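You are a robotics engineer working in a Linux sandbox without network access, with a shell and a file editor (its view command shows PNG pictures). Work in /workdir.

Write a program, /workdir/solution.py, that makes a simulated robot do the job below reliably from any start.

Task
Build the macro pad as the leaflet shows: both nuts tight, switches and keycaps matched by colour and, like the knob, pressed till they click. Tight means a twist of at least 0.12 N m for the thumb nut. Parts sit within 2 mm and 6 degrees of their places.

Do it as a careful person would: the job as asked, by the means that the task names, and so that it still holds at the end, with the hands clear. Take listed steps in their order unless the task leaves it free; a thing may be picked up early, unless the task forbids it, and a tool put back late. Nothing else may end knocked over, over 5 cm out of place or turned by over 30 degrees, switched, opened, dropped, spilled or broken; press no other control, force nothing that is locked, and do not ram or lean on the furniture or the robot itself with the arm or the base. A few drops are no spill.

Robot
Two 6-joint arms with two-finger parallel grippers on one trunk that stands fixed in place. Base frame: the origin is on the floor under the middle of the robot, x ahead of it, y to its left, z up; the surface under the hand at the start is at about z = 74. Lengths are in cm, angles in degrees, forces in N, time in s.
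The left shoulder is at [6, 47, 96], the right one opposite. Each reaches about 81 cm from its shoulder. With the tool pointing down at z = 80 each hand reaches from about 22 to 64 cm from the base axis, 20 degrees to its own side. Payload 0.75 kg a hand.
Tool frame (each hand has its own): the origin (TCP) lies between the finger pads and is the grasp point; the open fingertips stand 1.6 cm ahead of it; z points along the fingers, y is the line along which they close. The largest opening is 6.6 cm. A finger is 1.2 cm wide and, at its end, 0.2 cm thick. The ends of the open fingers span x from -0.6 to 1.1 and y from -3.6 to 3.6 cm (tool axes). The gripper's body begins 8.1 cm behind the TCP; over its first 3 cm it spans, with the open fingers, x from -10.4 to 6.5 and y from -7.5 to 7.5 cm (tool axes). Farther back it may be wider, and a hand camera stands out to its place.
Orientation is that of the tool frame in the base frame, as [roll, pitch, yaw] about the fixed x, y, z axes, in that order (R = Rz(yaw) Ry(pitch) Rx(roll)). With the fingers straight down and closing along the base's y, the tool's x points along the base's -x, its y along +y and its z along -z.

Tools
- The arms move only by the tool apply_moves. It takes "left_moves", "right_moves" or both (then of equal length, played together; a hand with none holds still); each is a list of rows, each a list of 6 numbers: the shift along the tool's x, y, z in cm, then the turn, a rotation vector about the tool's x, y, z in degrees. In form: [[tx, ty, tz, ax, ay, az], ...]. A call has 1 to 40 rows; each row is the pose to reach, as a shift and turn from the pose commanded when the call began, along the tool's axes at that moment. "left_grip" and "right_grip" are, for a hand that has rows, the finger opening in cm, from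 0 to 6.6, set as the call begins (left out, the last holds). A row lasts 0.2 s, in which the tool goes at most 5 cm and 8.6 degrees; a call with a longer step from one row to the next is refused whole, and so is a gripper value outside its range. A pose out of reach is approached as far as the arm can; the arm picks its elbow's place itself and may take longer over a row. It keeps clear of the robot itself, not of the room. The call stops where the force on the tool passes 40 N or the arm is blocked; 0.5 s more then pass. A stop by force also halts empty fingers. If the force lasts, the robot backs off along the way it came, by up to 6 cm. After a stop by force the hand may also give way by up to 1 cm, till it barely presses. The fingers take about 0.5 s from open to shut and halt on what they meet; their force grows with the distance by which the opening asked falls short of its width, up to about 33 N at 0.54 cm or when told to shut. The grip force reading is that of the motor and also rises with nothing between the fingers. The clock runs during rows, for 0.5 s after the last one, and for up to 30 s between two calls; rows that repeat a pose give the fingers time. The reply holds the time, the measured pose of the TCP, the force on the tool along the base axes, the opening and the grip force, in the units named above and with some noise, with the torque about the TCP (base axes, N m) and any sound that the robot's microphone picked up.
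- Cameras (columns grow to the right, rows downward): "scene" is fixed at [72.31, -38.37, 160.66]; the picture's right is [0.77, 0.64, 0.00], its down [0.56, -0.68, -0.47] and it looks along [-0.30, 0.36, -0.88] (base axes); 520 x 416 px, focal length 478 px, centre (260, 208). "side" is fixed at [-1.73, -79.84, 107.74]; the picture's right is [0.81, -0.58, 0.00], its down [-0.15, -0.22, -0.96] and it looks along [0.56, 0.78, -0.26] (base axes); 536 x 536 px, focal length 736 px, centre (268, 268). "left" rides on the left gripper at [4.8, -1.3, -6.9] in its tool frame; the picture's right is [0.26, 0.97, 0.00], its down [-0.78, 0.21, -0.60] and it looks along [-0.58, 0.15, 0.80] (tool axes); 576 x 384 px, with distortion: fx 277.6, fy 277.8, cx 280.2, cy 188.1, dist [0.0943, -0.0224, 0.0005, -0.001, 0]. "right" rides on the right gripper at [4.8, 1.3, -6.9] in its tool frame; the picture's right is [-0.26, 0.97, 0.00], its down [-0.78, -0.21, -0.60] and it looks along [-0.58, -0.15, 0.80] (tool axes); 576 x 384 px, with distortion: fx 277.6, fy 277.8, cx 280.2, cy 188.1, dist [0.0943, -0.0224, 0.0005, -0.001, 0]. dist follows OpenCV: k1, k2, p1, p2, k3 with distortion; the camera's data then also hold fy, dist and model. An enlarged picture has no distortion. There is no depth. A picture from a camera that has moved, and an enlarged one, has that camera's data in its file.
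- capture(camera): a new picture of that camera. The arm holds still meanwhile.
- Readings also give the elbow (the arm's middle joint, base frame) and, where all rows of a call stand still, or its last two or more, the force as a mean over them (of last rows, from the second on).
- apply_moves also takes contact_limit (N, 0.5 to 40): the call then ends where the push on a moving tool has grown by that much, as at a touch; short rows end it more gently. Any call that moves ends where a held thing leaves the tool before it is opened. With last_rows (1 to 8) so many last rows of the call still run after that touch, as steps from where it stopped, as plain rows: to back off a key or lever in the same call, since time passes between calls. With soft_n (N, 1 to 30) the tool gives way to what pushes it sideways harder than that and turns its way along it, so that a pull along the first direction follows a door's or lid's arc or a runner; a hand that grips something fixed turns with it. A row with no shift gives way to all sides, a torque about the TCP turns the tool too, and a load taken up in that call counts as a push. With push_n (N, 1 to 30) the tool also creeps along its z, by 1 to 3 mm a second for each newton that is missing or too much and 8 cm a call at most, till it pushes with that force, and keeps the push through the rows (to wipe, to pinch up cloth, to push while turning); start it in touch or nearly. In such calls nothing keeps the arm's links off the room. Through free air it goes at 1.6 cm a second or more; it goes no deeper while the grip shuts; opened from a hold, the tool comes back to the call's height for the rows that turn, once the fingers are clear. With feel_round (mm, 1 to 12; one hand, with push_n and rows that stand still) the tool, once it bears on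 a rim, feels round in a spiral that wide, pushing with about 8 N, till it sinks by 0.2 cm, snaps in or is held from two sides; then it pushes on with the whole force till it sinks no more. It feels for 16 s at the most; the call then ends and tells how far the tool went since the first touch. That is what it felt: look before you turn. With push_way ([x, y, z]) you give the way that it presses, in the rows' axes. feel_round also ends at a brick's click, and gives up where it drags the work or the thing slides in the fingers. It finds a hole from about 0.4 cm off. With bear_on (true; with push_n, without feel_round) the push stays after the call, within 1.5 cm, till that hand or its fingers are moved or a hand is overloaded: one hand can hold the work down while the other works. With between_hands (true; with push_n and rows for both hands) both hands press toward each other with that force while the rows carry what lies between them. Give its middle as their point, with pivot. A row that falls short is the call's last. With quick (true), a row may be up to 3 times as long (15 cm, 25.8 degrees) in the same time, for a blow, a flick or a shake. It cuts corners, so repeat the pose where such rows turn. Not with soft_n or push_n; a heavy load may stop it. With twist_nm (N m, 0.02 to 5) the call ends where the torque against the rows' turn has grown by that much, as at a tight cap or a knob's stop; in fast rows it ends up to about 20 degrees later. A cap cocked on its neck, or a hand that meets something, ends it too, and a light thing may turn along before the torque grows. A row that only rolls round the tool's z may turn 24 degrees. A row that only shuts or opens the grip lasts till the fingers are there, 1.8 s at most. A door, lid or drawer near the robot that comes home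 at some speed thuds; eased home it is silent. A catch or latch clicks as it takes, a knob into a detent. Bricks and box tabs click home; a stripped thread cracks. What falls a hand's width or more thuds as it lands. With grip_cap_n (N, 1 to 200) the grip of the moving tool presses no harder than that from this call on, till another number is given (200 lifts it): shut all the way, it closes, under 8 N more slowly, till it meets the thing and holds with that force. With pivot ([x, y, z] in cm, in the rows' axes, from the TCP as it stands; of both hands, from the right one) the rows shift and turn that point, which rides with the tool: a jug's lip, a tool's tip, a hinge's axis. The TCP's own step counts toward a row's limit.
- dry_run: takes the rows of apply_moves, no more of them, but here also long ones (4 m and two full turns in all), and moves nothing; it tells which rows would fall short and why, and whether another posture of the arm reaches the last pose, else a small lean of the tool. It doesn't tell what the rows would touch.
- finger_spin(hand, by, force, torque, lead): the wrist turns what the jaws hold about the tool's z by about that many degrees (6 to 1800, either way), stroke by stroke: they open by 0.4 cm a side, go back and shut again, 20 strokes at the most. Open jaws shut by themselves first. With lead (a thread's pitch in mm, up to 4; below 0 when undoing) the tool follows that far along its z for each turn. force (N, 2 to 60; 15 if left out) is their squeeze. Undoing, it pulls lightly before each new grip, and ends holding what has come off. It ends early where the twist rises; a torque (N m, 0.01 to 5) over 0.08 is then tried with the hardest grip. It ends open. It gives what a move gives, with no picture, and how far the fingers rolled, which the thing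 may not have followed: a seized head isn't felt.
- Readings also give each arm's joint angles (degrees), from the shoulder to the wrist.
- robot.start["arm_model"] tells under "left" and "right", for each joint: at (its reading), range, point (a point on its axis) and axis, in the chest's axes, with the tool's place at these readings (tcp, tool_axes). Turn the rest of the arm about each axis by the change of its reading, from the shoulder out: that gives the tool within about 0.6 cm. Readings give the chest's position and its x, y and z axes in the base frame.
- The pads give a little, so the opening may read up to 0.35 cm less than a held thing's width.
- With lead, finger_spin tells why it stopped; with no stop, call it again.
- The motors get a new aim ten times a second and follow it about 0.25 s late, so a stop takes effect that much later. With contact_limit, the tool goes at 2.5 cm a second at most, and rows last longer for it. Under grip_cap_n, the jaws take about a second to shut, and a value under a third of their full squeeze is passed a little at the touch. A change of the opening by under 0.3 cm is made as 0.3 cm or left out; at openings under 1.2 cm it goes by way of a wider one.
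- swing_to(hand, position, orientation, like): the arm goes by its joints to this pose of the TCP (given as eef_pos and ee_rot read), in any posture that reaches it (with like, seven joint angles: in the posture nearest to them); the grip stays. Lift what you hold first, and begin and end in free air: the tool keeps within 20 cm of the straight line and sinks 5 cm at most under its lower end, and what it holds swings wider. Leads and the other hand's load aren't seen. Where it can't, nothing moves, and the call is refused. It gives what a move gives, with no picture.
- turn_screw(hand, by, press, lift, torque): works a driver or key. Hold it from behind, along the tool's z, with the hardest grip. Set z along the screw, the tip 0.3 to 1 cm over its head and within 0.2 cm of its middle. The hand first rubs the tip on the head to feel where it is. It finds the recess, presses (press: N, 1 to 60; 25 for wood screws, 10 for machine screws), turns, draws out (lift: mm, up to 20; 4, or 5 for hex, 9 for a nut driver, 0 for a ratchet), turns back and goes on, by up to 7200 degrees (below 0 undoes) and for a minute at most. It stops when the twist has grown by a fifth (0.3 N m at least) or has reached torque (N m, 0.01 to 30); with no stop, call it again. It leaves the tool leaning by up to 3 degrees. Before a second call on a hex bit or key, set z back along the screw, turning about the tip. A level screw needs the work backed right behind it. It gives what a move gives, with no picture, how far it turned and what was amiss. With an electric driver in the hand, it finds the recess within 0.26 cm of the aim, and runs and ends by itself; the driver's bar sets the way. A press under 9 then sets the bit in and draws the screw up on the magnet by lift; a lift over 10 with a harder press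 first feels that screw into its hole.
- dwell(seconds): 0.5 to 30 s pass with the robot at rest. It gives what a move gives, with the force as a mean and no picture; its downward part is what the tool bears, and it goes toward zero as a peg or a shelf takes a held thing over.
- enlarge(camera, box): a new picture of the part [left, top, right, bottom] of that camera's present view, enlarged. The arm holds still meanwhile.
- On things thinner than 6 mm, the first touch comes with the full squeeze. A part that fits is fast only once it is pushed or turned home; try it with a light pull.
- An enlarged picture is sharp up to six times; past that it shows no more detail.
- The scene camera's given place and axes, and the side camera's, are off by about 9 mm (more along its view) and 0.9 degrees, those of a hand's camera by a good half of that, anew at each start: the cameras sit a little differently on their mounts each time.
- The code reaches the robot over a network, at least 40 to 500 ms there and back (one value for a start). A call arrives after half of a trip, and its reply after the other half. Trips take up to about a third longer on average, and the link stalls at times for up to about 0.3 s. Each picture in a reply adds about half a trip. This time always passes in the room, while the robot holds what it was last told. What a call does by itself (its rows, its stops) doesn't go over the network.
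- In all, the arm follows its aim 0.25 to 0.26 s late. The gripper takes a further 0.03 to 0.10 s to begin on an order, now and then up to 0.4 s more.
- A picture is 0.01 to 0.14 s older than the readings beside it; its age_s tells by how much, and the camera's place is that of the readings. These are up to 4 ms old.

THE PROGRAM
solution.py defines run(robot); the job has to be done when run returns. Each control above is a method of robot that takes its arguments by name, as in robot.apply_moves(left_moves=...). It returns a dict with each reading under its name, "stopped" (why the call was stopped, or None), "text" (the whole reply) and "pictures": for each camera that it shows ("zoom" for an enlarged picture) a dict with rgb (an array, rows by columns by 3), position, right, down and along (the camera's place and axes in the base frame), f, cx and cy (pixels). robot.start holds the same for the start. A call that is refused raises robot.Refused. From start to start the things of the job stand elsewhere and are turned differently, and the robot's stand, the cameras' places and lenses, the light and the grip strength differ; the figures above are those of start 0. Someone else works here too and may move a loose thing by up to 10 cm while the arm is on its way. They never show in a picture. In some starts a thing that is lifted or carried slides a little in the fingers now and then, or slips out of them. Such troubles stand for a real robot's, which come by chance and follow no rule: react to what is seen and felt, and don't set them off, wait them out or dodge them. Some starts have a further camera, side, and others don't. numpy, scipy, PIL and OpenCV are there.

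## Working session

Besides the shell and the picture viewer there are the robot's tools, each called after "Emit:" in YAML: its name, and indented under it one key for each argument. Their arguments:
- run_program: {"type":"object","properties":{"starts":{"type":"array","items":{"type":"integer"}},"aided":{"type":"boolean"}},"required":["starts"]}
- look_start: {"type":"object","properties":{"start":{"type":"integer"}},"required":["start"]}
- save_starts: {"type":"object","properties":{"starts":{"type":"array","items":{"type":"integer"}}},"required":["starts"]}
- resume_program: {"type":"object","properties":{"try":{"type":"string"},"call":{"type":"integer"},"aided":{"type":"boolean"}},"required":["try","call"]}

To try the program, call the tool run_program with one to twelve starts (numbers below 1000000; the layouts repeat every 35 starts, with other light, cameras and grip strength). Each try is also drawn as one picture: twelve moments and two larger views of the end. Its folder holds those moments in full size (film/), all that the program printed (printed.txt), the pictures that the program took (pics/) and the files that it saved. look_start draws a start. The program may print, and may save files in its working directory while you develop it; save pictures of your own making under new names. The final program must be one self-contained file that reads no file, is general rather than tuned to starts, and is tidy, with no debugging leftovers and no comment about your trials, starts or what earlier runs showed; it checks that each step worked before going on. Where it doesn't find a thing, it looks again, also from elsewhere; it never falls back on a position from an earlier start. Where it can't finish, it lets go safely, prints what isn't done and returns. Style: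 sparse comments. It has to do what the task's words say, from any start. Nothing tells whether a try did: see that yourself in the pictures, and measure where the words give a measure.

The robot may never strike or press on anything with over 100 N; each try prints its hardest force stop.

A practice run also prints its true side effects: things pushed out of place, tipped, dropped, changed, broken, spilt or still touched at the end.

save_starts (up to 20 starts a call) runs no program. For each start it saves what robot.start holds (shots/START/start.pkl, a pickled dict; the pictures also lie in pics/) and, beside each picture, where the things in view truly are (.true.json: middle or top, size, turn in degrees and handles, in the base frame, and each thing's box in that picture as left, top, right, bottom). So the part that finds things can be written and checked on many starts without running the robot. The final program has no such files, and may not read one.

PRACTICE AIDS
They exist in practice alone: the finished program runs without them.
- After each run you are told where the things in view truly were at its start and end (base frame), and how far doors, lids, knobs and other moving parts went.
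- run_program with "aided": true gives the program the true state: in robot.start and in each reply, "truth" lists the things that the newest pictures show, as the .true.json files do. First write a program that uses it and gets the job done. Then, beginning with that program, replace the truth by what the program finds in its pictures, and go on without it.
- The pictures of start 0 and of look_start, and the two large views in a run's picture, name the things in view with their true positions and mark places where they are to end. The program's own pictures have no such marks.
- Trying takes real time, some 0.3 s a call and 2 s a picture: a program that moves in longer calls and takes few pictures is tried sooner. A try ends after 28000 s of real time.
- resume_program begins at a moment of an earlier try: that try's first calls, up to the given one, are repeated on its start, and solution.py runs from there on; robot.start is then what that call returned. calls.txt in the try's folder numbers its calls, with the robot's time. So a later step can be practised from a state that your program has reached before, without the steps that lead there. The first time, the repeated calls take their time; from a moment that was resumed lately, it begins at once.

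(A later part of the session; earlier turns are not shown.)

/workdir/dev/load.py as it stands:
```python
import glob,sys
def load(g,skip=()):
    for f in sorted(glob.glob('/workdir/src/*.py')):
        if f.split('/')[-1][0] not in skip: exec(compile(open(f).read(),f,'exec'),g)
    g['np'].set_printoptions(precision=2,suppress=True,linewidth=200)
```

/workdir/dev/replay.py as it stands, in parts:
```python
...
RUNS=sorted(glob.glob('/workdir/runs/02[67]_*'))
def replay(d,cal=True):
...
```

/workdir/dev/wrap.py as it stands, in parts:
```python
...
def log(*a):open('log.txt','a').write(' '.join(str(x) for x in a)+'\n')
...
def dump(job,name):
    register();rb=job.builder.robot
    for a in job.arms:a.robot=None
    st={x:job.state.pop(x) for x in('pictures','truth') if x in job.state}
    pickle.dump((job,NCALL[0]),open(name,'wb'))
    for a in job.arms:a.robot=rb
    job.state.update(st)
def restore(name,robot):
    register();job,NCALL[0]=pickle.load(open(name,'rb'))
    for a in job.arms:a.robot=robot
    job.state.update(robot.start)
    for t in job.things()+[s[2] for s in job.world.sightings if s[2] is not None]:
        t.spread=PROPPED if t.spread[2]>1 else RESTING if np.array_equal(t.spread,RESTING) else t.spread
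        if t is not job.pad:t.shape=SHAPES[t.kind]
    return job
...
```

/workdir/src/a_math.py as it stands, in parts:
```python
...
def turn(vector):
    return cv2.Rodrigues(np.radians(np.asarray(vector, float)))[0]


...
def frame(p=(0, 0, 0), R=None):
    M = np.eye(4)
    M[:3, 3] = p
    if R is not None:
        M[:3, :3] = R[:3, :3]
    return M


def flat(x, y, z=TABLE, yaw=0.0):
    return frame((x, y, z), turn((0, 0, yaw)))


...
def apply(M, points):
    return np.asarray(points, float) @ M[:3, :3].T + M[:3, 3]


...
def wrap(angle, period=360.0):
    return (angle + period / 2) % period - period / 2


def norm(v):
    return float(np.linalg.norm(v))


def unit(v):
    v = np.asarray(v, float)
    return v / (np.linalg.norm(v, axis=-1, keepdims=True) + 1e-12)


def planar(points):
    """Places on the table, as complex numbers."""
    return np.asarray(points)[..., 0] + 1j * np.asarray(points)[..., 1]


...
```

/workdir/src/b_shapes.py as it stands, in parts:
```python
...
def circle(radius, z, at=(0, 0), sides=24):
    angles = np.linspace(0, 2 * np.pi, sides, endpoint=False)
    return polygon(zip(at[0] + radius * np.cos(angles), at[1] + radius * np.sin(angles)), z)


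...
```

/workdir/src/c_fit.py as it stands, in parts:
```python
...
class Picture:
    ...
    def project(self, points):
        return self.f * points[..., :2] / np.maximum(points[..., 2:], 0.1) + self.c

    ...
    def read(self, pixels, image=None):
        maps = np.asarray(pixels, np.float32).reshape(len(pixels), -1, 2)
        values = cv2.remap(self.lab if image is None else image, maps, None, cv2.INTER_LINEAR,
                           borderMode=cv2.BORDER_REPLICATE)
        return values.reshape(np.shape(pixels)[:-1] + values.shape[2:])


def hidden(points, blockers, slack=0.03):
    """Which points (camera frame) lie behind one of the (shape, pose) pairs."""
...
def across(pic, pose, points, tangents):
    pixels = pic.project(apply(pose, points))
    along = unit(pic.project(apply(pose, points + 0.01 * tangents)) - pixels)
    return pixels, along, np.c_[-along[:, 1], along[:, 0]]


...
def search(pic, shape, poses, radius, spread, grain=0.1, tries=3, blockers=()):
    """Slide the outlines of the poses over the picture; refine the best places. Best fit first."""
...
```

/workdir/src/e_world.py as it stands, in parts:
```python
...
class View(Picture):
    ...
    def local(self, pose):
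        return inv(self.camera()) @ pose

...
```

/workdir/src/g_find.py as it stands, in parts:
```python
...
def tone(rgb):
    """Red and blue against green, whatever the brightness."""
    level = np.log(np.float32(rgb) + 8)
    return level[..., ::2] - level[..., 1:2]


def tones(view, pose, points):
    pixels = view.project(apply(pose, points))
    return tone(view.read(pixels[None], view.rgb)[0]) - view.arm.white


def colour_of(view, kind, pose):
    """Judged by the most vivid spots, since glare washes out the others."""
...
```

View /workdir/view/m.png

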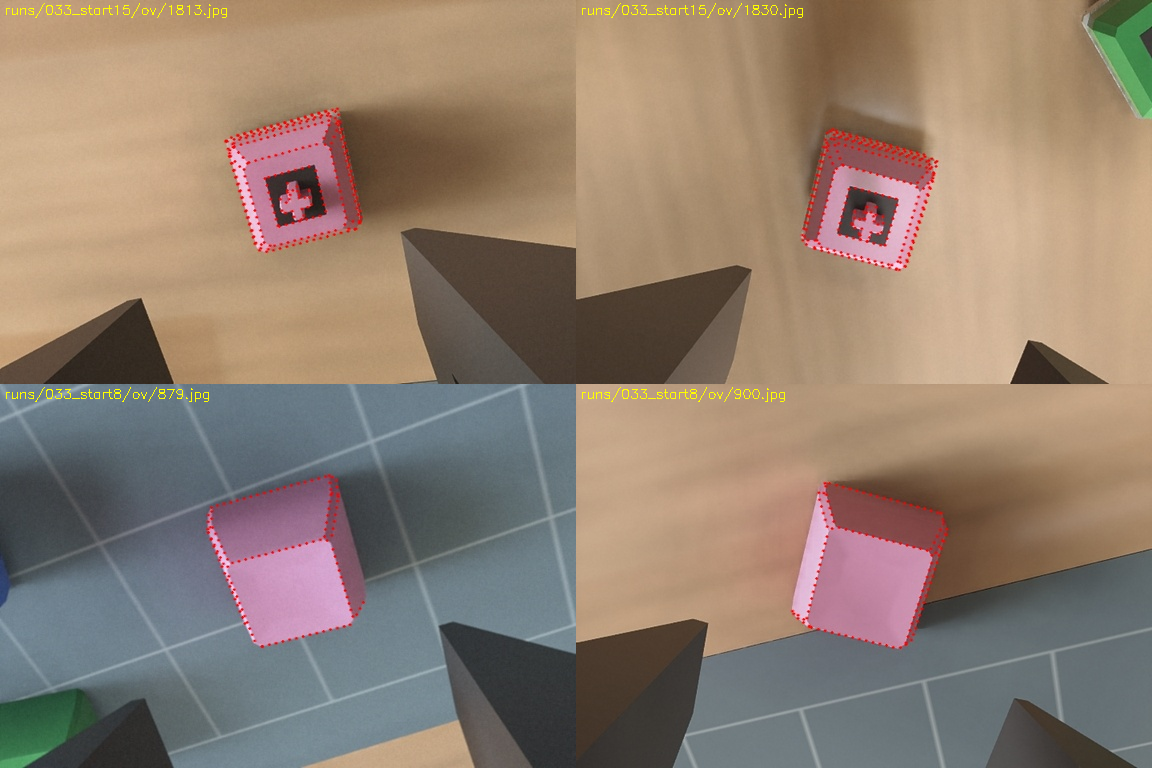

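```bash
cd /workdir/runs && for s in 0 1 2 4 5 6 8 15; do echo "== $s grip $(grep -h 'grip=0.00.*w1.6' 033_start$s/log.txt | head -1 | sed 's/.* g\([0-9.]*\).*/\1/')"; grep -h STROKE 033_start$s/log.txt | awk 'NF>9' | head -5 | cut -c1-150; done; cat ../tools/col2.py | head -50
```

```text
== 0 grip 33.5
   STROKE 8 True [0.11 0.06 0.26] [0.   0.22 0.23 0.2  0.16 0.16 0.13 0.27 0.26]
   STROKE -13 True [ 0.04 -0.08  0.28] [0.   0.16 0.17 0.15 0.13 0.2  0.26 0.24 0.18 0.07 0.09 0.17 0.28]
   STROKE 78 True [ 0.01 -0.04  0.16] [0.   0.25 0.2  0.15 0.13 0.04 0.19 0.25 0.21 0.14 0.12 0.06 0.16]
   STROKE 78 True [ 0.   -0.08  0.14] [0.   0.24 0.26 0.22 0.14 0.07 0.16 0.3  0.19 0.17 0.11 0.08 0.14]
   STROKE 76 True [0.08 0.02 0.19] [0.   0.22 0.24 0.12 0.07 0.14 0.23 0.25 0.2  0.13 0.12 0.11 0.19]
== 1 grip 24.7
   STROKE -1 True [-0.01 -0.06  0.21] [0.   0.19 0.19 0.19 0.21 0.1  0.13 0.26 0.2  0.23 0.14 0.1  0.21]
   STROKE 56 True [0.05 0.   0.14] [0.   0.24 0.22 0.17 0.11 0.09 0.2  0.2  0.21 0.19 0.08 0.12 0.14]
   STROKE 54 True [0.07 0.12 0.21] [0.   0.19 0.18 0.2  0.12 0.13 0.23 0.26 0.18 0.19 0.12 0.13 0.21]
   STROKE 23 True [-0.14 -0.09  0.26] [0.   0.22 0.2  0.16 0.06 0.18 0.2  0.19 0.2  0.12 0.17 0.14 0.26]
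   STROKE -33 True [0.12 0.13 0.09] [0.   0.13 0.13 0.05 0.13 0.11 0.05 0.06 0.1  0.08 0.11 0.09 0.09]
== 2 grip 33.0
   STROKE -20 True [ 0.   -0.08  0.05] [0.   0.17 0.25 0.23 0.14 0.05 0.11 0.26 0.23 0.27 0.14 0.14 0.05]
   STROKE 35 True [-0.04 -0.09  0.09] [0.   0.19 0.23 0.22 0.08 0.1  0.19 0.22 0.23 0.21 0.17 0.11 0.09]
   STROKE 63 True [-0.07  0.06  0.11] [0.   0.25 0.22 0.13 0.11 0.06 0.18 0.24 0.19 0.18 0.13 0.09 0.11]
   STROKE 62 True [-0.04  0.05  0.23] [0.   0.2  0.25 0.2  0.07 0.13 0.18 0.22 0.22 0.14 0.12 0.09 0.23]
   STROKE -159 False [0.13 0.04 0.21] [0.   0.2  0.23 0.2  0.1  0.08 0.11 0.2  0.21]
== 4 grip 32.7
== 5 grip 27.7
   STROKE 53 True [0.08 0.06 0.18] [0.   0.19 0.11 0.11 0.11 0.14 0.2  0.19 0.17 0.14 0.11 0.1  0.18]
   STROKE 29 True [-0.04 -0.11  0.19] [0.   0.17 0.11 0.14 0.09 0.15 0.23 0.2  0.11 0.15 0.1  0.13 0.19]
   STROKE -93 True [0.07 0.13 0.2 ] [0.   0.18 0.15 0.13 0.12 0.15 0.18 0.24 0.21 0.14 0.06 0.2  0.2 ]
   STROKE -65 True [-0.16  0.01  0.14] [0.   0.2  0.18 0.18 0.19 0.1  0.15 0.24 0.21 0.08 0.16 0.22 0.14]
   STROKE -47 True [-0.04 -0.02  0.06] [ 0.    0.01 -0.01  0.02  0.07  0.03  0.03  0.06  0.06  0.06  0.06  0.06  0.06]
== 6 grip 31.1
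   STROKE -156 True [0.11 0.06 0.21] [0.   0.22 0.19 0.13 0.09 0.16 0.23 0.22 0.21]
   STROKE -8 True [ 0.   -0.14  0.24] [0.   0.19 0.19 0.15 0.12 0.16 0.22 0.28 0.17 0.21 0.1  0.16 0.24]
   STROKE -154 True [0.04 0.03 0.06] [0.   0.06 0.04 0.01 0.12 0.13 0.07 0.15 0.07 0.06 0.04 0.01 0.06]
   STROKE 67 True [ 0.02 -0.03  0.18] [0.   0.23 0.29 0.15 0.09 0.1  0.22 0.24 0.25 0.21 0.14 0.11 0.18]
   STROKE 90 True [-0.08  0.    0.29] [0.   0.24 0.2  0.14 0.07 0.08 0.25 0.29]
== 8 grip 33.0
   STROKE 3 True [0.   0.05 0.28] [0.   0.2  0.21 0.26 0.23 0.19 0.12 0.09 0.18 0.25 0.28]
   STROKE 29 True [-0.08  0.    0.29] [0.   0.19 0.3  0.29]
== 15 grip 30.5
   STROKE -9 True [-0.01  0.05  0.15] [0.   0.21 0.26 0.24 0.19 0.13 0.09 0.17 0.2  0.19 0.16 0.12 0.15]
   STROKE 75 True [0.   0.1  0.23] [0.   0.22 0.22 0.14 0.08 0.1  0.16 0.26 0.21 0.07 0.14 0.18 0.23]
   STROKE 70 True [-0.01 -0.04  0.22] [0.   0.22 0.13 0.14 0.07 0.14 0.18 0.21 0.16 0.15 0.1  0.12 0.22]
   STROKE -83 True [0.1  0.14 0.2 ] [0.   0.21 0.15 0.09 0.08 0.18 0.27 0.19 0.14 0.1  0.12 0.19 0.2 ]
   STROKE 71 True [0.07 0.17 0.17] [0.   0.17 0.15 0.14 0.11 0.09 0.2  0.21 0.19 0.16 0.1  0.12 0.17]
import sys,time; sys.path.insert(0,'/workdir/dev');sys.path.insert(0,'/workdir/tools')
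from load import load; load(globals()); exec(open('/workdir/dev/exp.py').read());exec(open('/workdir/dev/replay.py').read())
def tone(rgb):
    level = np.log(np.float32(rgb) + 8)
    return level[..., ::2] - level[..., 1:2]
def samp(v,pose,pts):
    u=v.project(apply(pose,pts));u=u[v.inside(u,1)]
    return v.read(u[None],v.rgb)[0] if len(u) else np.zeros((0,3))
grid=lambda x,y,z,n=9:np.array([(a,b,z) for a in np.linspace(-x,x,n) for b in np.linspace(-y,y,n)])
rows=pickle.load(open('/tmp/rows0.pkl','rb'))+pickle.load(open('/tmp/rows1.pkl','rb'))
out=[];raw=[]
for d in RUNS:
    w,A,V,T=replay(d,False)
    for h,e in pickle.load(open(d+'/cal.pkl','rb')).items():A[h].errors=e
    cast={}
    for h in A:
        c=np.median(tone(np.vstack([samp(v,v.local(T[0].pose),grid(4.5,2,FLOOR)) for v in V if v.arm.hand==h and v.tag==('large','case')])),0);cast[h]=c
        wood=np.median(tone(np.vstack([v.rgb[::20,::20].reshape(-1,3) for v in V if v.arm.hand==h and v.tag[:2]==('survey',26)])),0)
        s=f'{d[-7:]} {h[0]} case {c} wood-case {wood-c}'
        if h=='left':
            v=[v for v in V if v.tag==('large','plate')][0];p=np.median(tone(samp(v,v.local(T[2].pose),grid(5,.2,.5))),0)
            v=[v for v in V if v.tag==('large','board')][0];b=np.median(tone(samp(v,v.local(T[1].pose),grid(4,2,.5))),0)
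            s+=f' plate {p} plate-case {p-c} board {b}'
        print(s)
    for r in rows:
        k=max(('switch','cap','nut','knob'),key=lambda k:r[k]['score'])
        if r['run']==d[-11:] and r[k]['score']>0.6 and (r['true']==k or r[k]['score']>.7 or k=='knob' and r[k]['score']>.62):
            v=V[r['view']];P=v.local(r[k]['pose'])
            pts={'switch':np.vstack([grid(.55,.55,1.15),square(.66,.95,cut=.3)]),'cap':grid(.65,.65,1.15),'nut':grid(.55,.55,1),'knob':grid(.6,.6,1.68)}[k]
            if k=='switch':pts=np.vstack([square(h_,z_,cut=h_*c_) for h_,z_ in((.45,1.15),(.53,1.15),(.65,1.03),(.72,.9)) for c_ in(.3,.6,.9)])
            if k=='cap':pts=np.vstack([square(h_,z_,cut=h_*c_) for h_,z_ in((.3,1.15),(.55,1.15),(.76,.95),(.82,.7)) for c_ in(.3,.6,.9)])
            seen=apply(P,pts);pts=pts[~hidden(seen,[(SHAPES[k],P)]+v.blockers,.06)]
            rgb=samp(v,P,pts)
            if len(rgb)<20:continue
            t=tone(rgb)-cast[r['hand']]+(.1,.27);m=np.median(t,0);o=np.argsort(-t@unit(m))[len(t)//10:len(t)*4//10]
            out.append((k,np.median(t[o],0),np.median(rgb[o],0)))
canvas=np.full((500,1500,3),255,np.uint8)
for k,t,rgb in out:
    i={'switch':0,'cap':1}.get(k,2);cv2.circle(canvas,(int(500*i+220+t[0]*200),int(220-t[1]*200)),3,tuple(int(x) for x in rgb[::-1]),-1);cv2.drawMarker(canvas,(500*i+220,220),(0,0,0))
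cv2.imwrite('view/m.png',canvas);pickle.dump(out,open('/tmp/tones.pkl','wb'))
```

```bash
cd /workdir/runs && grep -n -E "STROKE|INSPECT nut|33r|recover|OFFER nut" 033_start1/log.txt | cut -c1-190 | sed -n '1,62p'
```

```text
243:   OFFER nut 0 0.43 [-0.08 -0.03 -0.43] [-0.09 -0.12 -0.01]
255:   INSPECT nut 0.79 [-0.04  0.04  0.48 -0.42 -0.08  0.09] True
260:171 318s l apply 33r -> [45.73, 20.91, 78.92] F[3.6, -1.7, -2.8] Tz0.04 w1.69 g25.0 
261:   STROKE -120 False [-0.02 -0.09  0.04] [0.]
266:176 334s l apply 33r -> [45.81, 20.94, 78.82] F[5.6, -1.1, -1.1] Tz0.06 w1.68 g24.7 
267:   STROKE -120 False [0.11 0.07 0.06] [0.]
272:181 350s l apply 33r -> [45.88, 20.95, 78.78] F[5.0, -3.0, -2.9] Tz0.07 w1.66 g24.8 
273:   STROKE -120 False [ 0.05 -0.02  0.07] [0.]
283:   INSPECT nut 0.75 [-0.06  0.02  0.29 -0.11 -0.03 -0.17] True
290:191 379s l apply 33r -> [45.91, 20.94, 78.68] F[4.9, -1.7, -4.0] Tz0.1 w1.69 g24.9 
291:   STROKE -120 False [-0.09 -0.16  0.1 ] [0.]
296:196 394s l apply 33r -> [45.78, 20.92, 78.48] F[2.5, -0.9, -4.3] Tz0.07 w1.68 g25.0 
297:   STROKE -120 False [-0.02 -0.06  0.07] [0.]
304:203 418s l apply twist_nm=0.14 33r -> [45.7, 20.97, 78.41] F[3.5, -2.2, -3.6] Tz0.09 w1.66 g25.1 
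305:   STROKE -120 False [-0.1  -0.17  0.09] [0.]
315:   INSPECT nut 0.76 [-0.06  0.02  0.1  -0.07 -0.03 -0.17] True
321:212 450s l apply twist_nm=0.14 33r -> [45.5, 20.93, 78.49] F[4.3, -0.5, -2.1] Tz0.04 w1.69 g25.2 
322:   STROKE -120 False [0.19 0.08 0.04] [0.]
326:216 468s l apply twist_nm=0.14 33r -> [45.6, 20.97, 78.45] F[3.8, -0.7, 0.9] Tz0.05 w1.66 g25.4 
327:   STROKE -120 False [0.12 0.13 0.05] [0.]
331:220 480s l apply twist_nm=0.14 33r -> [46.25, 21.25, 78.46] F[0.5, 0.6, 0.8] Tz-0.18 w1.66 g24.8 stopped in row 12 (left hand): the torque grew by the amount asked; the commanded pose is
344:   STROKE -1 True [-0.01 -0.06  0.21] [0.   0.19 0.19 0.19 0.21 0.1  0.13 0.26 0.2  0.23 0.14 0.1  0.21]
354:   INSPECT nut 0.8 [-0.05  0.04 -0.02 -0.56 -0.68 -0.22] True
361:>> recover [641]
365:<< recover 
378:   INSPECT nut 0.83 [-0.06  0.04 -0.   -0.56 -0.01  0.02] True
386:   INSPECT nut 0.83 [-0.06  0.04 -0.   -0.61 -0.04  0.02] True
394:257 552s l apply twist_nm=0.14 33r -> [45.89, 21.47, 78.34] F[-0.3, -0.2, 1.2] Tz-0.15 w1.66 g25.1 stopped in row 5 (left hand): the torque grew by the amount asked; the commanded pose i
407:   STROKE 56 True [0.05 0.   0.14] [0.   0.24 0.22 0.17 0.11 0.09 0.2  0.2  0.21 0.19 0.08 0.12 0.14]
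414:276 580s l apply twist_nm=0.14 33r -> [45.79, 21.22, 78.34] F[1.1, -0.5, 2.2] Tz-0.14 w1.66 g24.5 stopped in row 5 (left hand): the torque grew by the amount asked; the commanded pose is
427:   STROKE 54 True [0.07 0.12 0.21] [0.   0.19 0.18 0.2  0.12 0.13 0.23 0.26 0.18 0.19 0.12 0.13 0.21]
435:>> recover [758]
439:<< recover 
452:   INSPECT nut 0.84 [-0.06  0.04 -0.01 -0.56 -0.01  0.07] True
460:   INSPECT nut 0.83 [-0.06  0.04 -0.   -0.5  -0.03 -0.05] True
469:312 646s l apply twist_nm=0.14 33r -> [45.99, 21.38, 78.35] F[0.5, 0.2, 1.1] Tz-0.13 w1.66 g25.2 stopped in row 9 (left hand): the torque grew by the amount asked; the commanded pose is 
482:   STROKE 23 True [-0.14 -0.09  0.26] [0.   0.22 0.2  0.16 0.06 0.18 0.2  0.19 0.2  0.12 0.17 0.14 0.26]
489:331 679s l apply twist_nm=0.14 33r -> [45.42, 21.02, 78.41] F[0.0, 0.3, 1.9] Tz-0.1 w0.0 g19.4 stopped in row 15 (left hand): the held thing left the tool; the commanded pose is now the
502:   STROKE -33 True [0.12 0.13 0.09] [0.   0.13 0.13 0.05 0.13 0.11 0.05 0.06 0.1  0.08 0.11 0.09 0.09]
510:>> recover [885]
514:<< recover 
515:354 720s l apply 33r grip=6.60 -> [44.52, 14.39, 92.8] F[0.8, 0.2, -1.7] Tz0.01 w6.6 g0.1 
527:   INSPECT nut 0.8 [-0.06  0.04  0.   -0.77 -0.04 -0.03] True
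535:   INSPECT nut 0.81 [-0.06  0.04  0.   -0.66 -0.03  0.21] True
543:366 744s l apply twist_nm=0.14 33r -> [48.08, 21.19, 78.43] F[1.1, -1.1, 1.6] Tz-0.1 w1.66 g25.6 stopped in row 3 (left hand): the torque grew by the amount asked; the commanded pose is 
556:   STROKE 70 True [ 0.   -0.06  0.2 ] [0.   0.24 0.23 0.17 0.1  0.13 0.2  0.25 0.18 0.18 0.11 0.11 0.2 ]
562:384 770s l apply twist_nm=0.14 33r -> [48.07, 21.15, 78.44] F[-0.1, -0.8, 0.0] Tz-0.14 w1.66 g25.0 stopped in row 3 (left hand): the torque grew by the amount asked; the commanded pose i
575:   STROKE 71 True [ 0.02 -0.12  0.21] [0.   0.23 0.22 0.22 0.17 0.15 0.2  0.24 0.22 0.19 0.13 0.15 0.21]
581:402 796s l apply twist_nm=0.14 33r -> [48.13, 20.88, 78.4] F[1.1, -0.3, 1.0] Tz-0.18 w1.66 g24.6 stopped in row 3 (left hand): the torque grew by the amount asked; the commanded pose is 
594:   STROKE 70 True [-0.2 -0.1  0.2] [0.   0.24 0.2  0.2  0.09 0.17 0.21 0.24 0.19 0.16 0.11 0.14 0.2 ]
604:   INSPECT nut 0.8 [-0.05  0.04  0.05 -0.36 -0.55 -0.21] True
609:422 827s l apply twist_nm=0.14 33r -> [47.96, 21.03, 78.52] F[1.8, 0.0, 2.0] Tz-0.18 w1.68 g25.4 stopped in row 3 (left hand): the torque grew by the amount asked; the commanded pose is 
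622:   STROKE 73 True [-0.06  0.    0.19] [0.   0.15 0.23 0.18 0.16 0.13 0.22 0.22 0.19 0.12 0.16 0.1  0.19]
628:440 853s l apply twist_nm=0.14 33r -> [48.01, 20.96, 78.45] F[1.3, -1.0, 0.6] Tz-0.18 w1.68 g25.0 stopped in row 3 (left hand): the torque grew by the amount asked; the commanded pose is
641:   STROKE 71 True [-0.02  0.06  0.25] [0.   0.27 0.22 0.2  0.16 0.14 0.18 0.2  0.19 0.18 0.13 0.1  0.25]
647:458 879s l apply twist_nm=0.14 33r -> [47.96, 21.06, 78.4] F[0.3, -0.3, 1.2] Tz-0.15 w1.68 g25.2 stopped in row 3 (left hand): the torque grew by the amount asked; the commanded pose is 
660:   STROKE 72 True [-0.09  0.01  0.2 ] [0.   0.23 0.22 0.2  0.11 0.1  0.16 0.2  0.2  0.21 0.1  0.15 0.2 ]
670:   INSPECT nut 0.8 [-0.04  0.04  0.04 -0.35 -0.56 -0.2 ] True
677:480 914s l apply twist_nm=0.14 33r -> [47.98, 21.06, 78.41] F[-0.5, 0.4, 0.8] Tz-0.13 w1.66 g25.2 stopped in row 3 (left hand): the torque grew by the amount asked; the commanded pose is
685:   STROKE 93 True [-0.02  0.06  0.25] [0.   0.23 0.2  0.1  0.13 0.12 0.26 0.25]
695:   INSPECT nut 0.81 [-0.04  0.04  0.04 -0.42 -0.55  0.28] True
727:   OFFER nut 0 0.47 [ 0.04 -0.04 -0.47] [ 0.24 -0.2  -0.07]
```

```bash
cd /workdir/runs && sed -n '354,362p;427,436p' 033_start1/log.txt | cut -c1-190; grep -n "recover" -B7 033_start4/log.txt | head -9 | cut -c1-190;  sed -n '240,243p' 033_start1/calls.txt | cut -c1-300
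```

```text
   INSPECT nut 0.8 [-0.05  0.04 -0.02 -0.56 -0.68 -0.22] True
236 508s l apply 32r grip=2.80 -> [45.87, 21.61, 80.4] F[-0.1, 0.2, 1.7] Tz-0.03 w2.76 g0.0 
237 510s l apply 6r -> [45.95, 21.53, 78.83] F[1.3, 0.7, 1.2] Tz0.03 w2.76 g0.0 
238 511s l apply 2r -> [45.82, 21.37, 78.82] F[-0.5, -0.5, -0.4] Tz0.04 w2.76 g0.2 
239 512s l apply 2r -> [45.8, 21.38, 78.68] F[0.5, -0.1, 2.0] Tz-0.05 w2.76 g0.1 
240 514s l apply 2r -> [45.78, 21.43, 78.49] F[-0.5, 1.6, 1.8] Tz-0.06 w2.76 g0.0 
241 515s l apply 2r grip=0.00 -> [45.8, 21.45, 78.48] F[-0.9, 0.4, 4.8] Tz-0.09 w1.68 g24.8 
>> recover [641]
242 516s l apply 1r -> [45.8, 21.45, 78.49] F[-1.4, 0.1, 0.5] Tz0.04 w1.68 g24.5 
   STROKE 54 True [0.07 0.12 0.21] [0.   0.19 0.18 0.2  0.12 0.13 0.23 0.26 0.18 0.19 0.12 0.13 0.21]
289 598s l apply 2r grip=2.80 -> [46.17, 21.24, 78.28] F[0.0, 0.5, 0.1] Tz0.04 w2.77 g0.1 
290 601s l apply quick=True 8r -> [45.47, 21.59, 77.99] F[0.2, -0.2, -1.9] Tz-0.05 w2.77 g0.1 
291 602s l apply 2r -> [45.76, 21.52, 78.16] F[1.2, -1.0, -2.1] Tz0.04 w2.77 g0.0 
292 603s l apply 2r -> [45.83, 21.43, 78.5] F[0.6, -0.3, -2.3] Tz-0.01 w2.77 g0.1 
293 604s l apply 2r -> [45.71, 21.28, 78.57] F[-3.1, 0.5, 0.4] Tz0.04 w2.77 g0.0 
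294 606s l apply 2r -> [45.75, 21.25, 78.42] F[-0.1, -0.2, 2.1] Tz-0.03 w2.77 g0.0 
295 607s l apply 2r grip=0.00 -> [45.75, 21.25, 78.41] F[-0.2, -0.9, 4.8] Tz-0.02 w1.66 g24.4 
>> recover [758]
296 608s l apply 1r -> [45.75, 21.24, 78.42] F[1.2, -0.7, 2.8] Tz0.05 w1.66 g24.9 
260-172 298s l apply 2r -> [53.74, 25.66, 78.93] F[-0.6, 1.1, 1.0] Tz-0.06 w2.88 g0.1 
261-173 299s l apply 2r grip=0.00 -> [53.87, 25.7, 78.88] F[-1.0, 0.3, 0.8] Tz-0.07 w1.65 g32.3 
262-174 306s l apply 33r -> [53.68, 25.23, 78.84] F[6.8, -1.2, -2.8] Tz0.08 w1.65 g33.0 
263-   STROKE -120 False [0.1  0.03 0.08] [0.]
264-175 308s l apply 2r grip=2.80 -> [53.58, 25.27, 78.82] F[4.7, -1.7, -2.9] Tz0.06 w2.75 g0.2 
265-176 312s l apply quick=True 18r -> [53.84, 25.72, 78.97] F[7.1, -2.6, -3.4] Tz-0.06 w2.75 g0.0 
266-177 314s l apply 2r grip=0.00 -> [53.79, 25.76, 78.98] F[6.1, -2.0, 0.0] Tz-0.03 w1.68 g32.8 
267:>> recover [359]
268-178 315s l apply 1r -> [53.78, 25.76, 78.97] F[1.6, -0.2, -0.4] Tz-0.02 w1.68 g32.8 
240 513.6 s apply_moves
241 515.0 s apply_moves
242 516.3 s apply_moves
243 517.7 s apply_moves
```

```bash
cd /workdir && cat runs/033_start1/pics/1297_zoom.json; cat > /tmp/kn.py <<'E'
import sys,json; sys.path.insert(0,'/workdir/dev')
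from load import load; load(globals()); import os; os.chdir('/tmp'); exec(open('/workdir/dev/wrap.py').read())
from scipy.optimize import minimize
class RB: start={}
job=restore('/workdir/runs/033_start1/1243_s18.pkl',RB())
def pic(n):
    d=json.load(open(f'/workdir/runs/033_start1/pics/{n}_zoom.json'));d['rgb']=cv2.imread(f'/workdir/runs/033_start1/pics/{n}_zoom.png')[...,::-1]
    return Picture(d),frame(d['position'],np.c_[d['right'],d['down'],d['along']])
p,C=pic(1297)
P=inv(C)@job.pad.pose
f=search(p,job.pad.shape,[frame(P[:3,3]*k,P)@flat(0,0,0,a) for k in(.9,1,1.1) for a in(-5,0,5)],2.5,(2,2,2,6,6,6),0.1,6)[0]
f=fit(p,job.pad.shape,f.pose,(1,1,1,3,3,3),0.1,spacing=3);print(f.score)
im=cv2.resize(p.rgb[...,::-1],None,fx=4,fy=4,interpolation=cv2.INTER_CUBIC)
def ring(r,z,c):
    for u in (p.project(apply(f.pose,circle(r,z,ENCODER,40)))+.5)*4-.5: cv2.circle(im,tuple(int(x*16) for x in u),16,c,-1,cv2.LINE_AA,4)
def ringscore(x):
    r,z=x;pts=circle(r,z,ENCODER,60);t=unit(np.roll(pts,-1,0)-pts)
    px,al,n=across(p,f.pose,pts,t);a=p.read(px[None]+n*.8)[0];b=p.read(px[None]-n*.8)[0];return np.minimum(np.linalg.norm(a-b,axis=1),8).mean()
R=np.arange(.75,1.02,.005);Z=np.arange(2.2,4.4,.01);S=np.array([[ringscore((r,z)) for z in Z] for r in R]).astype(np.float32)
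i,j=np.nonzero(S>=cv2.dilate(S,np.ones((7,9))))
for k in np.argsort(-S[i,j])[:8]:print(R[i[k]].round(3),Z[j[k]].round(2),S[i[k],j[k]])
k=np.argmax(S[i,j]);ring(R[i[k]],Z[j[k]],(0,0,255));ring(.95,2.37,(0,255,0))
cv2.imwrite('/workdir/view/m.png',im[400:1200,700:1600])
E
python /tmp/kn.py
```

```text
{"position": [45.01, 23.19, 88.92], "right": [0.9947, 0.1012, 0.0121], "down": [0.0728, -0.7887, 0.6104], "along": [0.0713, -0.6064, -0.7919], "f": 579.8, "cx": 299.7, "cy": 350.5, "age_s": 0.093}0.4187515782735674
0.75 3.86 1.4922066
0.765 3.69 1.4783314
0.8 3.32 1.4051393
0.85 2.81 1.3395731
0.845 2.88 1.3366193
0.855 2.75 1.333382
0.855 2.41 1.312662
0.865 2.25 1.3084519
```

View /workdir/view/m.png

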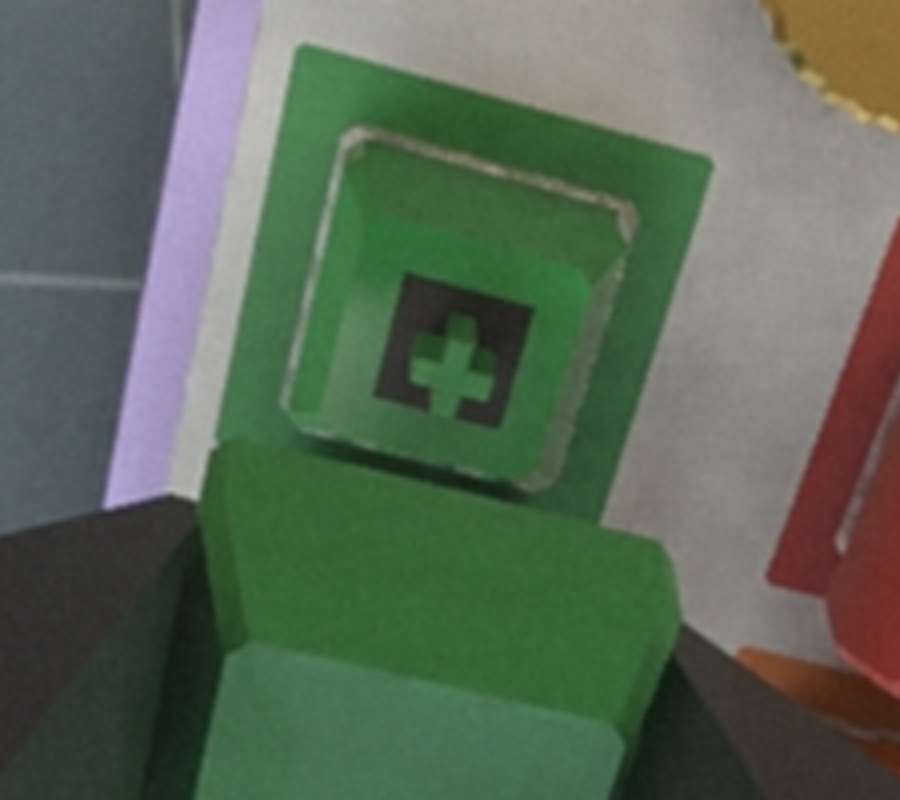

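```bash
cd /workdir && n=$(ls runs/033_start1/pics | grep zoom.png | sort -n | tail -1 | cut -d_ -f1); echo $n; sed -i "s/pic(1297)/pic($n)/" /tmp/kn.py; python /tmp/kn.py
```

```text
1366
0.6195296016752802
0.925 3.89 7.0587153
0.965 3.75 6.353088
0.865 4.03 6.296039
0.965 4.34 3.3114378
1.015 4.18 3.0797222
0.96 2.54 2.7371738
0.95 2.47 2.7256594
0.875 3.43 2.68065
```

View /workdir/view/m.png

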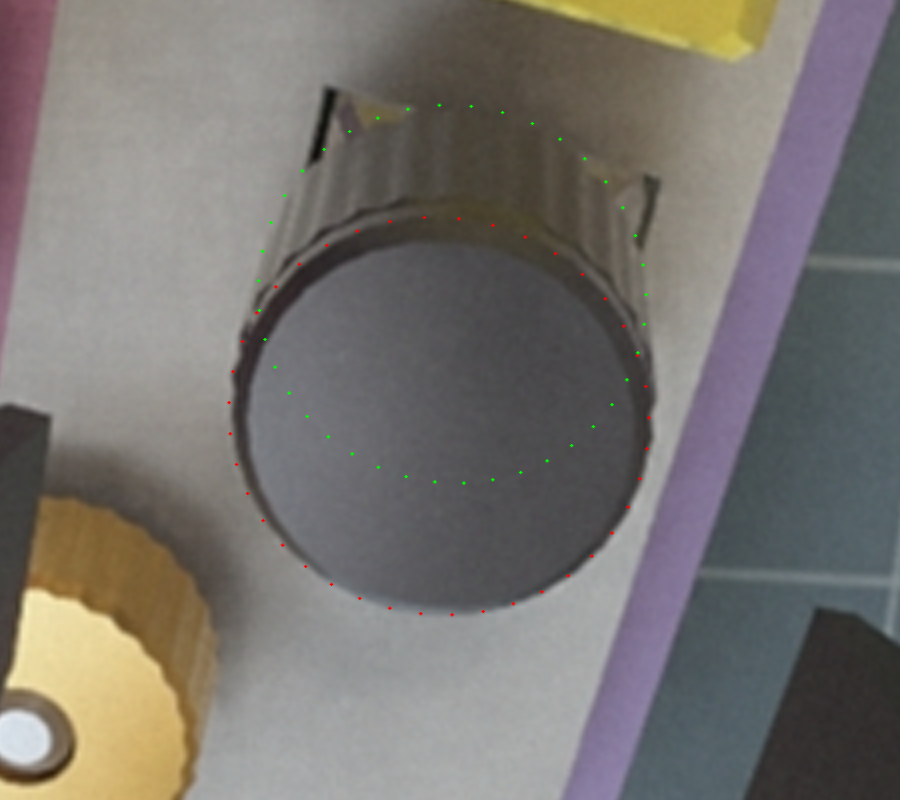

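```bash
cd /workdir && ls /tmp/rows*.pkl; cat > tools/col3.py <<'E'
import sys,json,glob,re; sys.path.insert(0,'/workdir/dev')
from load import load; load(globals()); import os; os.chdir('/tmp'); _search=search; exec(open('/workdir/dev/wrap.py').read())
class RB: start={}
def zooms(d):
    calls=[int(l.split()[0]) for l in open(d+'/log.txt') if re.match(r'\d+ \d+s . enlar',l)]
    files=sorted(glob.glob(d+'/pics/*_zoom.png'),key=lambda f:int(f.split('/')[-1].split('_')[0]))
    return dict(zip(calls,files))
def pic(f):
    d=json.load(open(f[:-3]+'json'));d['rgb']=cv2.imread(f)[...,::-1]
    return Picture(d),frame(d['position'],np.c_[d['right'],d['down'],d['along']])
if __name__=='__main__':
  out=[]
  for d in sorted(glob.glob('/workdir/runs/03[23]_*')):
    sn=glob.glob(d+'/*_s0.pkl')
    if not sn:continue
    job=restore(sn[0],RB());Z=zooms(d);want=None;seen={}
    for l in open(d+'/log.txt'):
        m=re.match(r'>> take (\w+) (switch|cap) way\((\w+)',l)
        if m:want=m.groups()
        m=re.match(r'(\d+) \d+s . enlar',l)
        if m:n=int(m.group(1))
        if 'identify' in l and want:
            c,k,h=want;want=None;seen[c,k,h]=seen.get((c,k,h),0)+1
            if l.split()[1]!=k or float(l.split()[2])<0.6 or seen[c,k,h]>1 or n not in Z:continue
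            p,C=pic(Z[n]);ray=unit(p.ray(p.size/2));P=[frame(ray*dd,C[:3,:3].T@turn((0,0,a)))@frame((0,0,-.7)) for dd in(13.2,14.2) for a in range(0,90,15)]
            f=_search(p,SHAPES[k],P,1.0,(.5,.5,.8,5,5,10),0.06,3)[0]
            if f.score<0.6:continue
            shown=~hidden(apply(f.pose,PAINTED[k]),[(SHAPES[k],f.pose)],0.06)
            out.append(dict(run=d[-8:],kind=k,colour=c,rgb=p.read(p.project(apply(f.pose,PAINTED[k]))[None],p.rgb)[0],shown=shown,white=job.arms[h=='right'].white))
  pickle.dump(out,open('/tmp/near.pkl','wb'));print(len(out))
E
time python tools/col3.py
```

```text
/tmp/rows0.pkl
/tmp/rows1.pkl
105
real	0m7.045s
user	0m6.927s
sys	0m0.208s
```

```bash
cd /workdir && cat > tools/col4.py <<'E'
import sys,time; sys.path.insert(0,'/workdir/dev');sys.path.insert(0,'/workdir/tools')
from load import load; load(globals()); exec(open('/workdir/dev/exp.py').read());exec(open('/workdir/dev/replay.py').read())
from collections import Counter
rows=pickle.load(open('/tmp/rows0.pkl','rb'))+pickle.load(open('/tmp/rows1.pkl','rb'))
out=[]
for d in RUNS:
    w,A,V,T=replay(d,False)
    for h,e in pickle.load(open(d+'/cal.pkl','rb')).items():A[h].errors=e
    floor = np.vstack([circle(1.8, FLOOR, (x, 0)) for x in (-3, 0, 3)])
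    for h in A:A[h].white=np.median([tones(v,v.local(T[0].pose),floor) for v in V if v.arm.hand==h and v.tag==('large','case')],(0,1))-LILAC
    here=[]
    for r in rows:
        k=max(('switch','cap','nut','knob'),key=lambda k:r[k]['score'])
        if r['run']==d[-11:] and k in PAINTED and r[k]['score']>0.6 and (r['true']==k or r[k]['score']>.7) and r[k]['pose'][1,3]>-37:
            v=V[r['view']];P=v.local(r[k]['pose']);shown=~hidden(apply(P,PAINTED[k]),[(SHAPES[k],P)]+v.blockers,.06)
            here.append(dict(run=d[-8:],kind=k,old=colour_of(v,k,P),rgb=v.read(v.project(apply(P,PAINTED[k]))[None],v.rgb)[0],shown=shown,white=v.arm.white,at=r[k]['pose'][:2,3]))
    for s in here:s['colour']=Counter(t['old'] for t in here if norm(t['at']-s['at'])<1.2).most_common(1)[0][0]
    out+=here
pickle.dump(out,open('/tmp/far.pkl','wb'));print(len(out),sum(s['old']!=s['colour'] for s in out))
E
python tools/col4.py; cat > tools/col5.py <<'E'
import sys,pickle; sys.path.insert(0,'/workdir/dev')
from load import load; load(globals())
D=pickle.load(open('/tmp/near.pkl','rb'))+pickle.load(open('/tmp/far.pkl','rb'))
def old(s):
    t=tone(s['rgb'])[s['shown'] if s['shown'].sum()>9 else ...]-s['white'];v=np.argsort(-t@np.median(t,0))[len(t)//30:len(t)//5+1];return np.median(t[v],0)
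def new(s,p=2,b=1):
    rgb=np.float32(s['rgb'])[s['shown'] if s['shown'].sum()>9 else ...];t=tone(rgb)-s['white']
    w=(np.maximum(t@unit(np.median(t,0)),1e-3)*rgb.max(1)**b)**p
    return w@t/w.sum()
canvas=np.full((1000,1500,3),255,np.uint8)
for i,(name,f) in enumerate((('old',old),('p2',new),('p4',lambda s:new(s,4)),('p1',lambda s:new(s,1)),('p2b.5',lambda s:new(s,2,.5)),('p3b1.5',lambda s:new(s,3,1.5)))):
    X=np.array([f(s) for s in D]);L=np.array([list(COLOURS).index(s['colour']) for s in D]);C=np.array([np.median(X[L==k],0) for k in range(7)])
    z=np.log(planar(X)[:,None]/planar(C));d=np.hypot(.35*z.real,z.imag);own=d[np.arange(len(D)),L];d[np.arange(len(D)),L]=9;m=d.min(1)-own
    print(name,(m<0).sum(),(m<.15).sum(),np.sort(m)[:8],[(D[k]['colour'],D[k]['run']) for k in np.argsort(m)[:4]]);print(C.round(2).tolist())
    for x,s in zip(X,D):cv2.circle(canvas,(int(500*(i%3)+220+x[0]*200),int(500*(i//3)+220-x[1]*200)),2,{'red':(0,0,255),'orange':(0,140,255),'yellow':(0,200,200),'green':(0,160,0),'blue':(255,80,0),'purple':(160,0,120),'pink':(200,130,255)}[s['colour']],-1)
    cv2.drawMarker(canvas,(500*(i%3)+220,500*(i//3)+220),(0,0,0))
cv2.imwrite('view/m.png',canvas)
E
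python tools/col5.py
```

```text
268 0
old 1 6 [-0.07  0.01  0.13  0.13  0.14  0.14  0.16  0.16] [('pink', '3_start8'), ('pink', '_start15'), ('orange', '_start15'), ('orange', '3_start8')]
[[0.9, -0.09], [0.45, -0.7], [0.1, -0.86], [-0.62, -0.47], [-0.61, 0.45], [0.35, 0.67], [0.36, 0.2]]
p2 0 3 [0.1  0.13 0.15 0.16 0.24 0.24 0.24 0.25] [('purple', '6_start0'), ('pink', '6_start0'), ('pink', '3_start0'), ('orange', '_start15')]
[[0.8, -0.07], [0.41, -0.59], [0.08, -0.76], [-0.55, -0.42], [-0.52, 0.41], [0.3, 0.6], [0.3, 0.19]]
p4 0 1 [0.14 0.17 0.18 0.2  0.21 0.23 0.24 0.26] [('orange', '_start15'), ('pink', '3_start0'), ('pink', '6_start0'), ('orange', '3_start8')]
[[0.81, -0.07], [0.42, -0.62], [0.08, -0.78], [-0.57, -0.43], [-0.54, 0.41], [0.31, 0.63], [0.3, 0.19]]
p1 0 3 [0.01 0.09 0.14 0.2  0.22 0.27 0.27 0.27] [('purple', '6_start0'), ('pink', '6_start0'), ('pink', '3_start0'), ('orange', '_start15')]
[[0.79, -0.08], [0.4, -0.57], [0.08, -0.74], [-0.53, -0.41], [-0.5, 0.4], [0.29, 0.59], [0.29, 0.18]]
p2b.5 0 2 [0.13 0.14 0.16 0.17 0.24 0.25 0.25 0.25] [('purple', '6_start0'), ('pink', '6_start0'), ('pink', '3_start0'), ('orange', '_start15')]
[[0.8, -0.08], [0.42, -0.59], [0.08, -0.76], [-0.55, -0.42], [-0.52, 0.4], [0.3, 0.6], [0.3, 0.19]]
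p3b1.5 0 3 [0.12 0.14 0.15 0.16 0.21 0.23 0.25 0.26] [('purple', '6_start0'), ('pink', '3_start0'), ('pink', '6_start0'), ('orange', '_start15')]
[[0.81, -0.06], [0.4, -0.61], [0.08, -0.77], [-0.56, -0.42], [-0.52, 0.41], [0.3, 0.62], [0.29, 0.19]]
```

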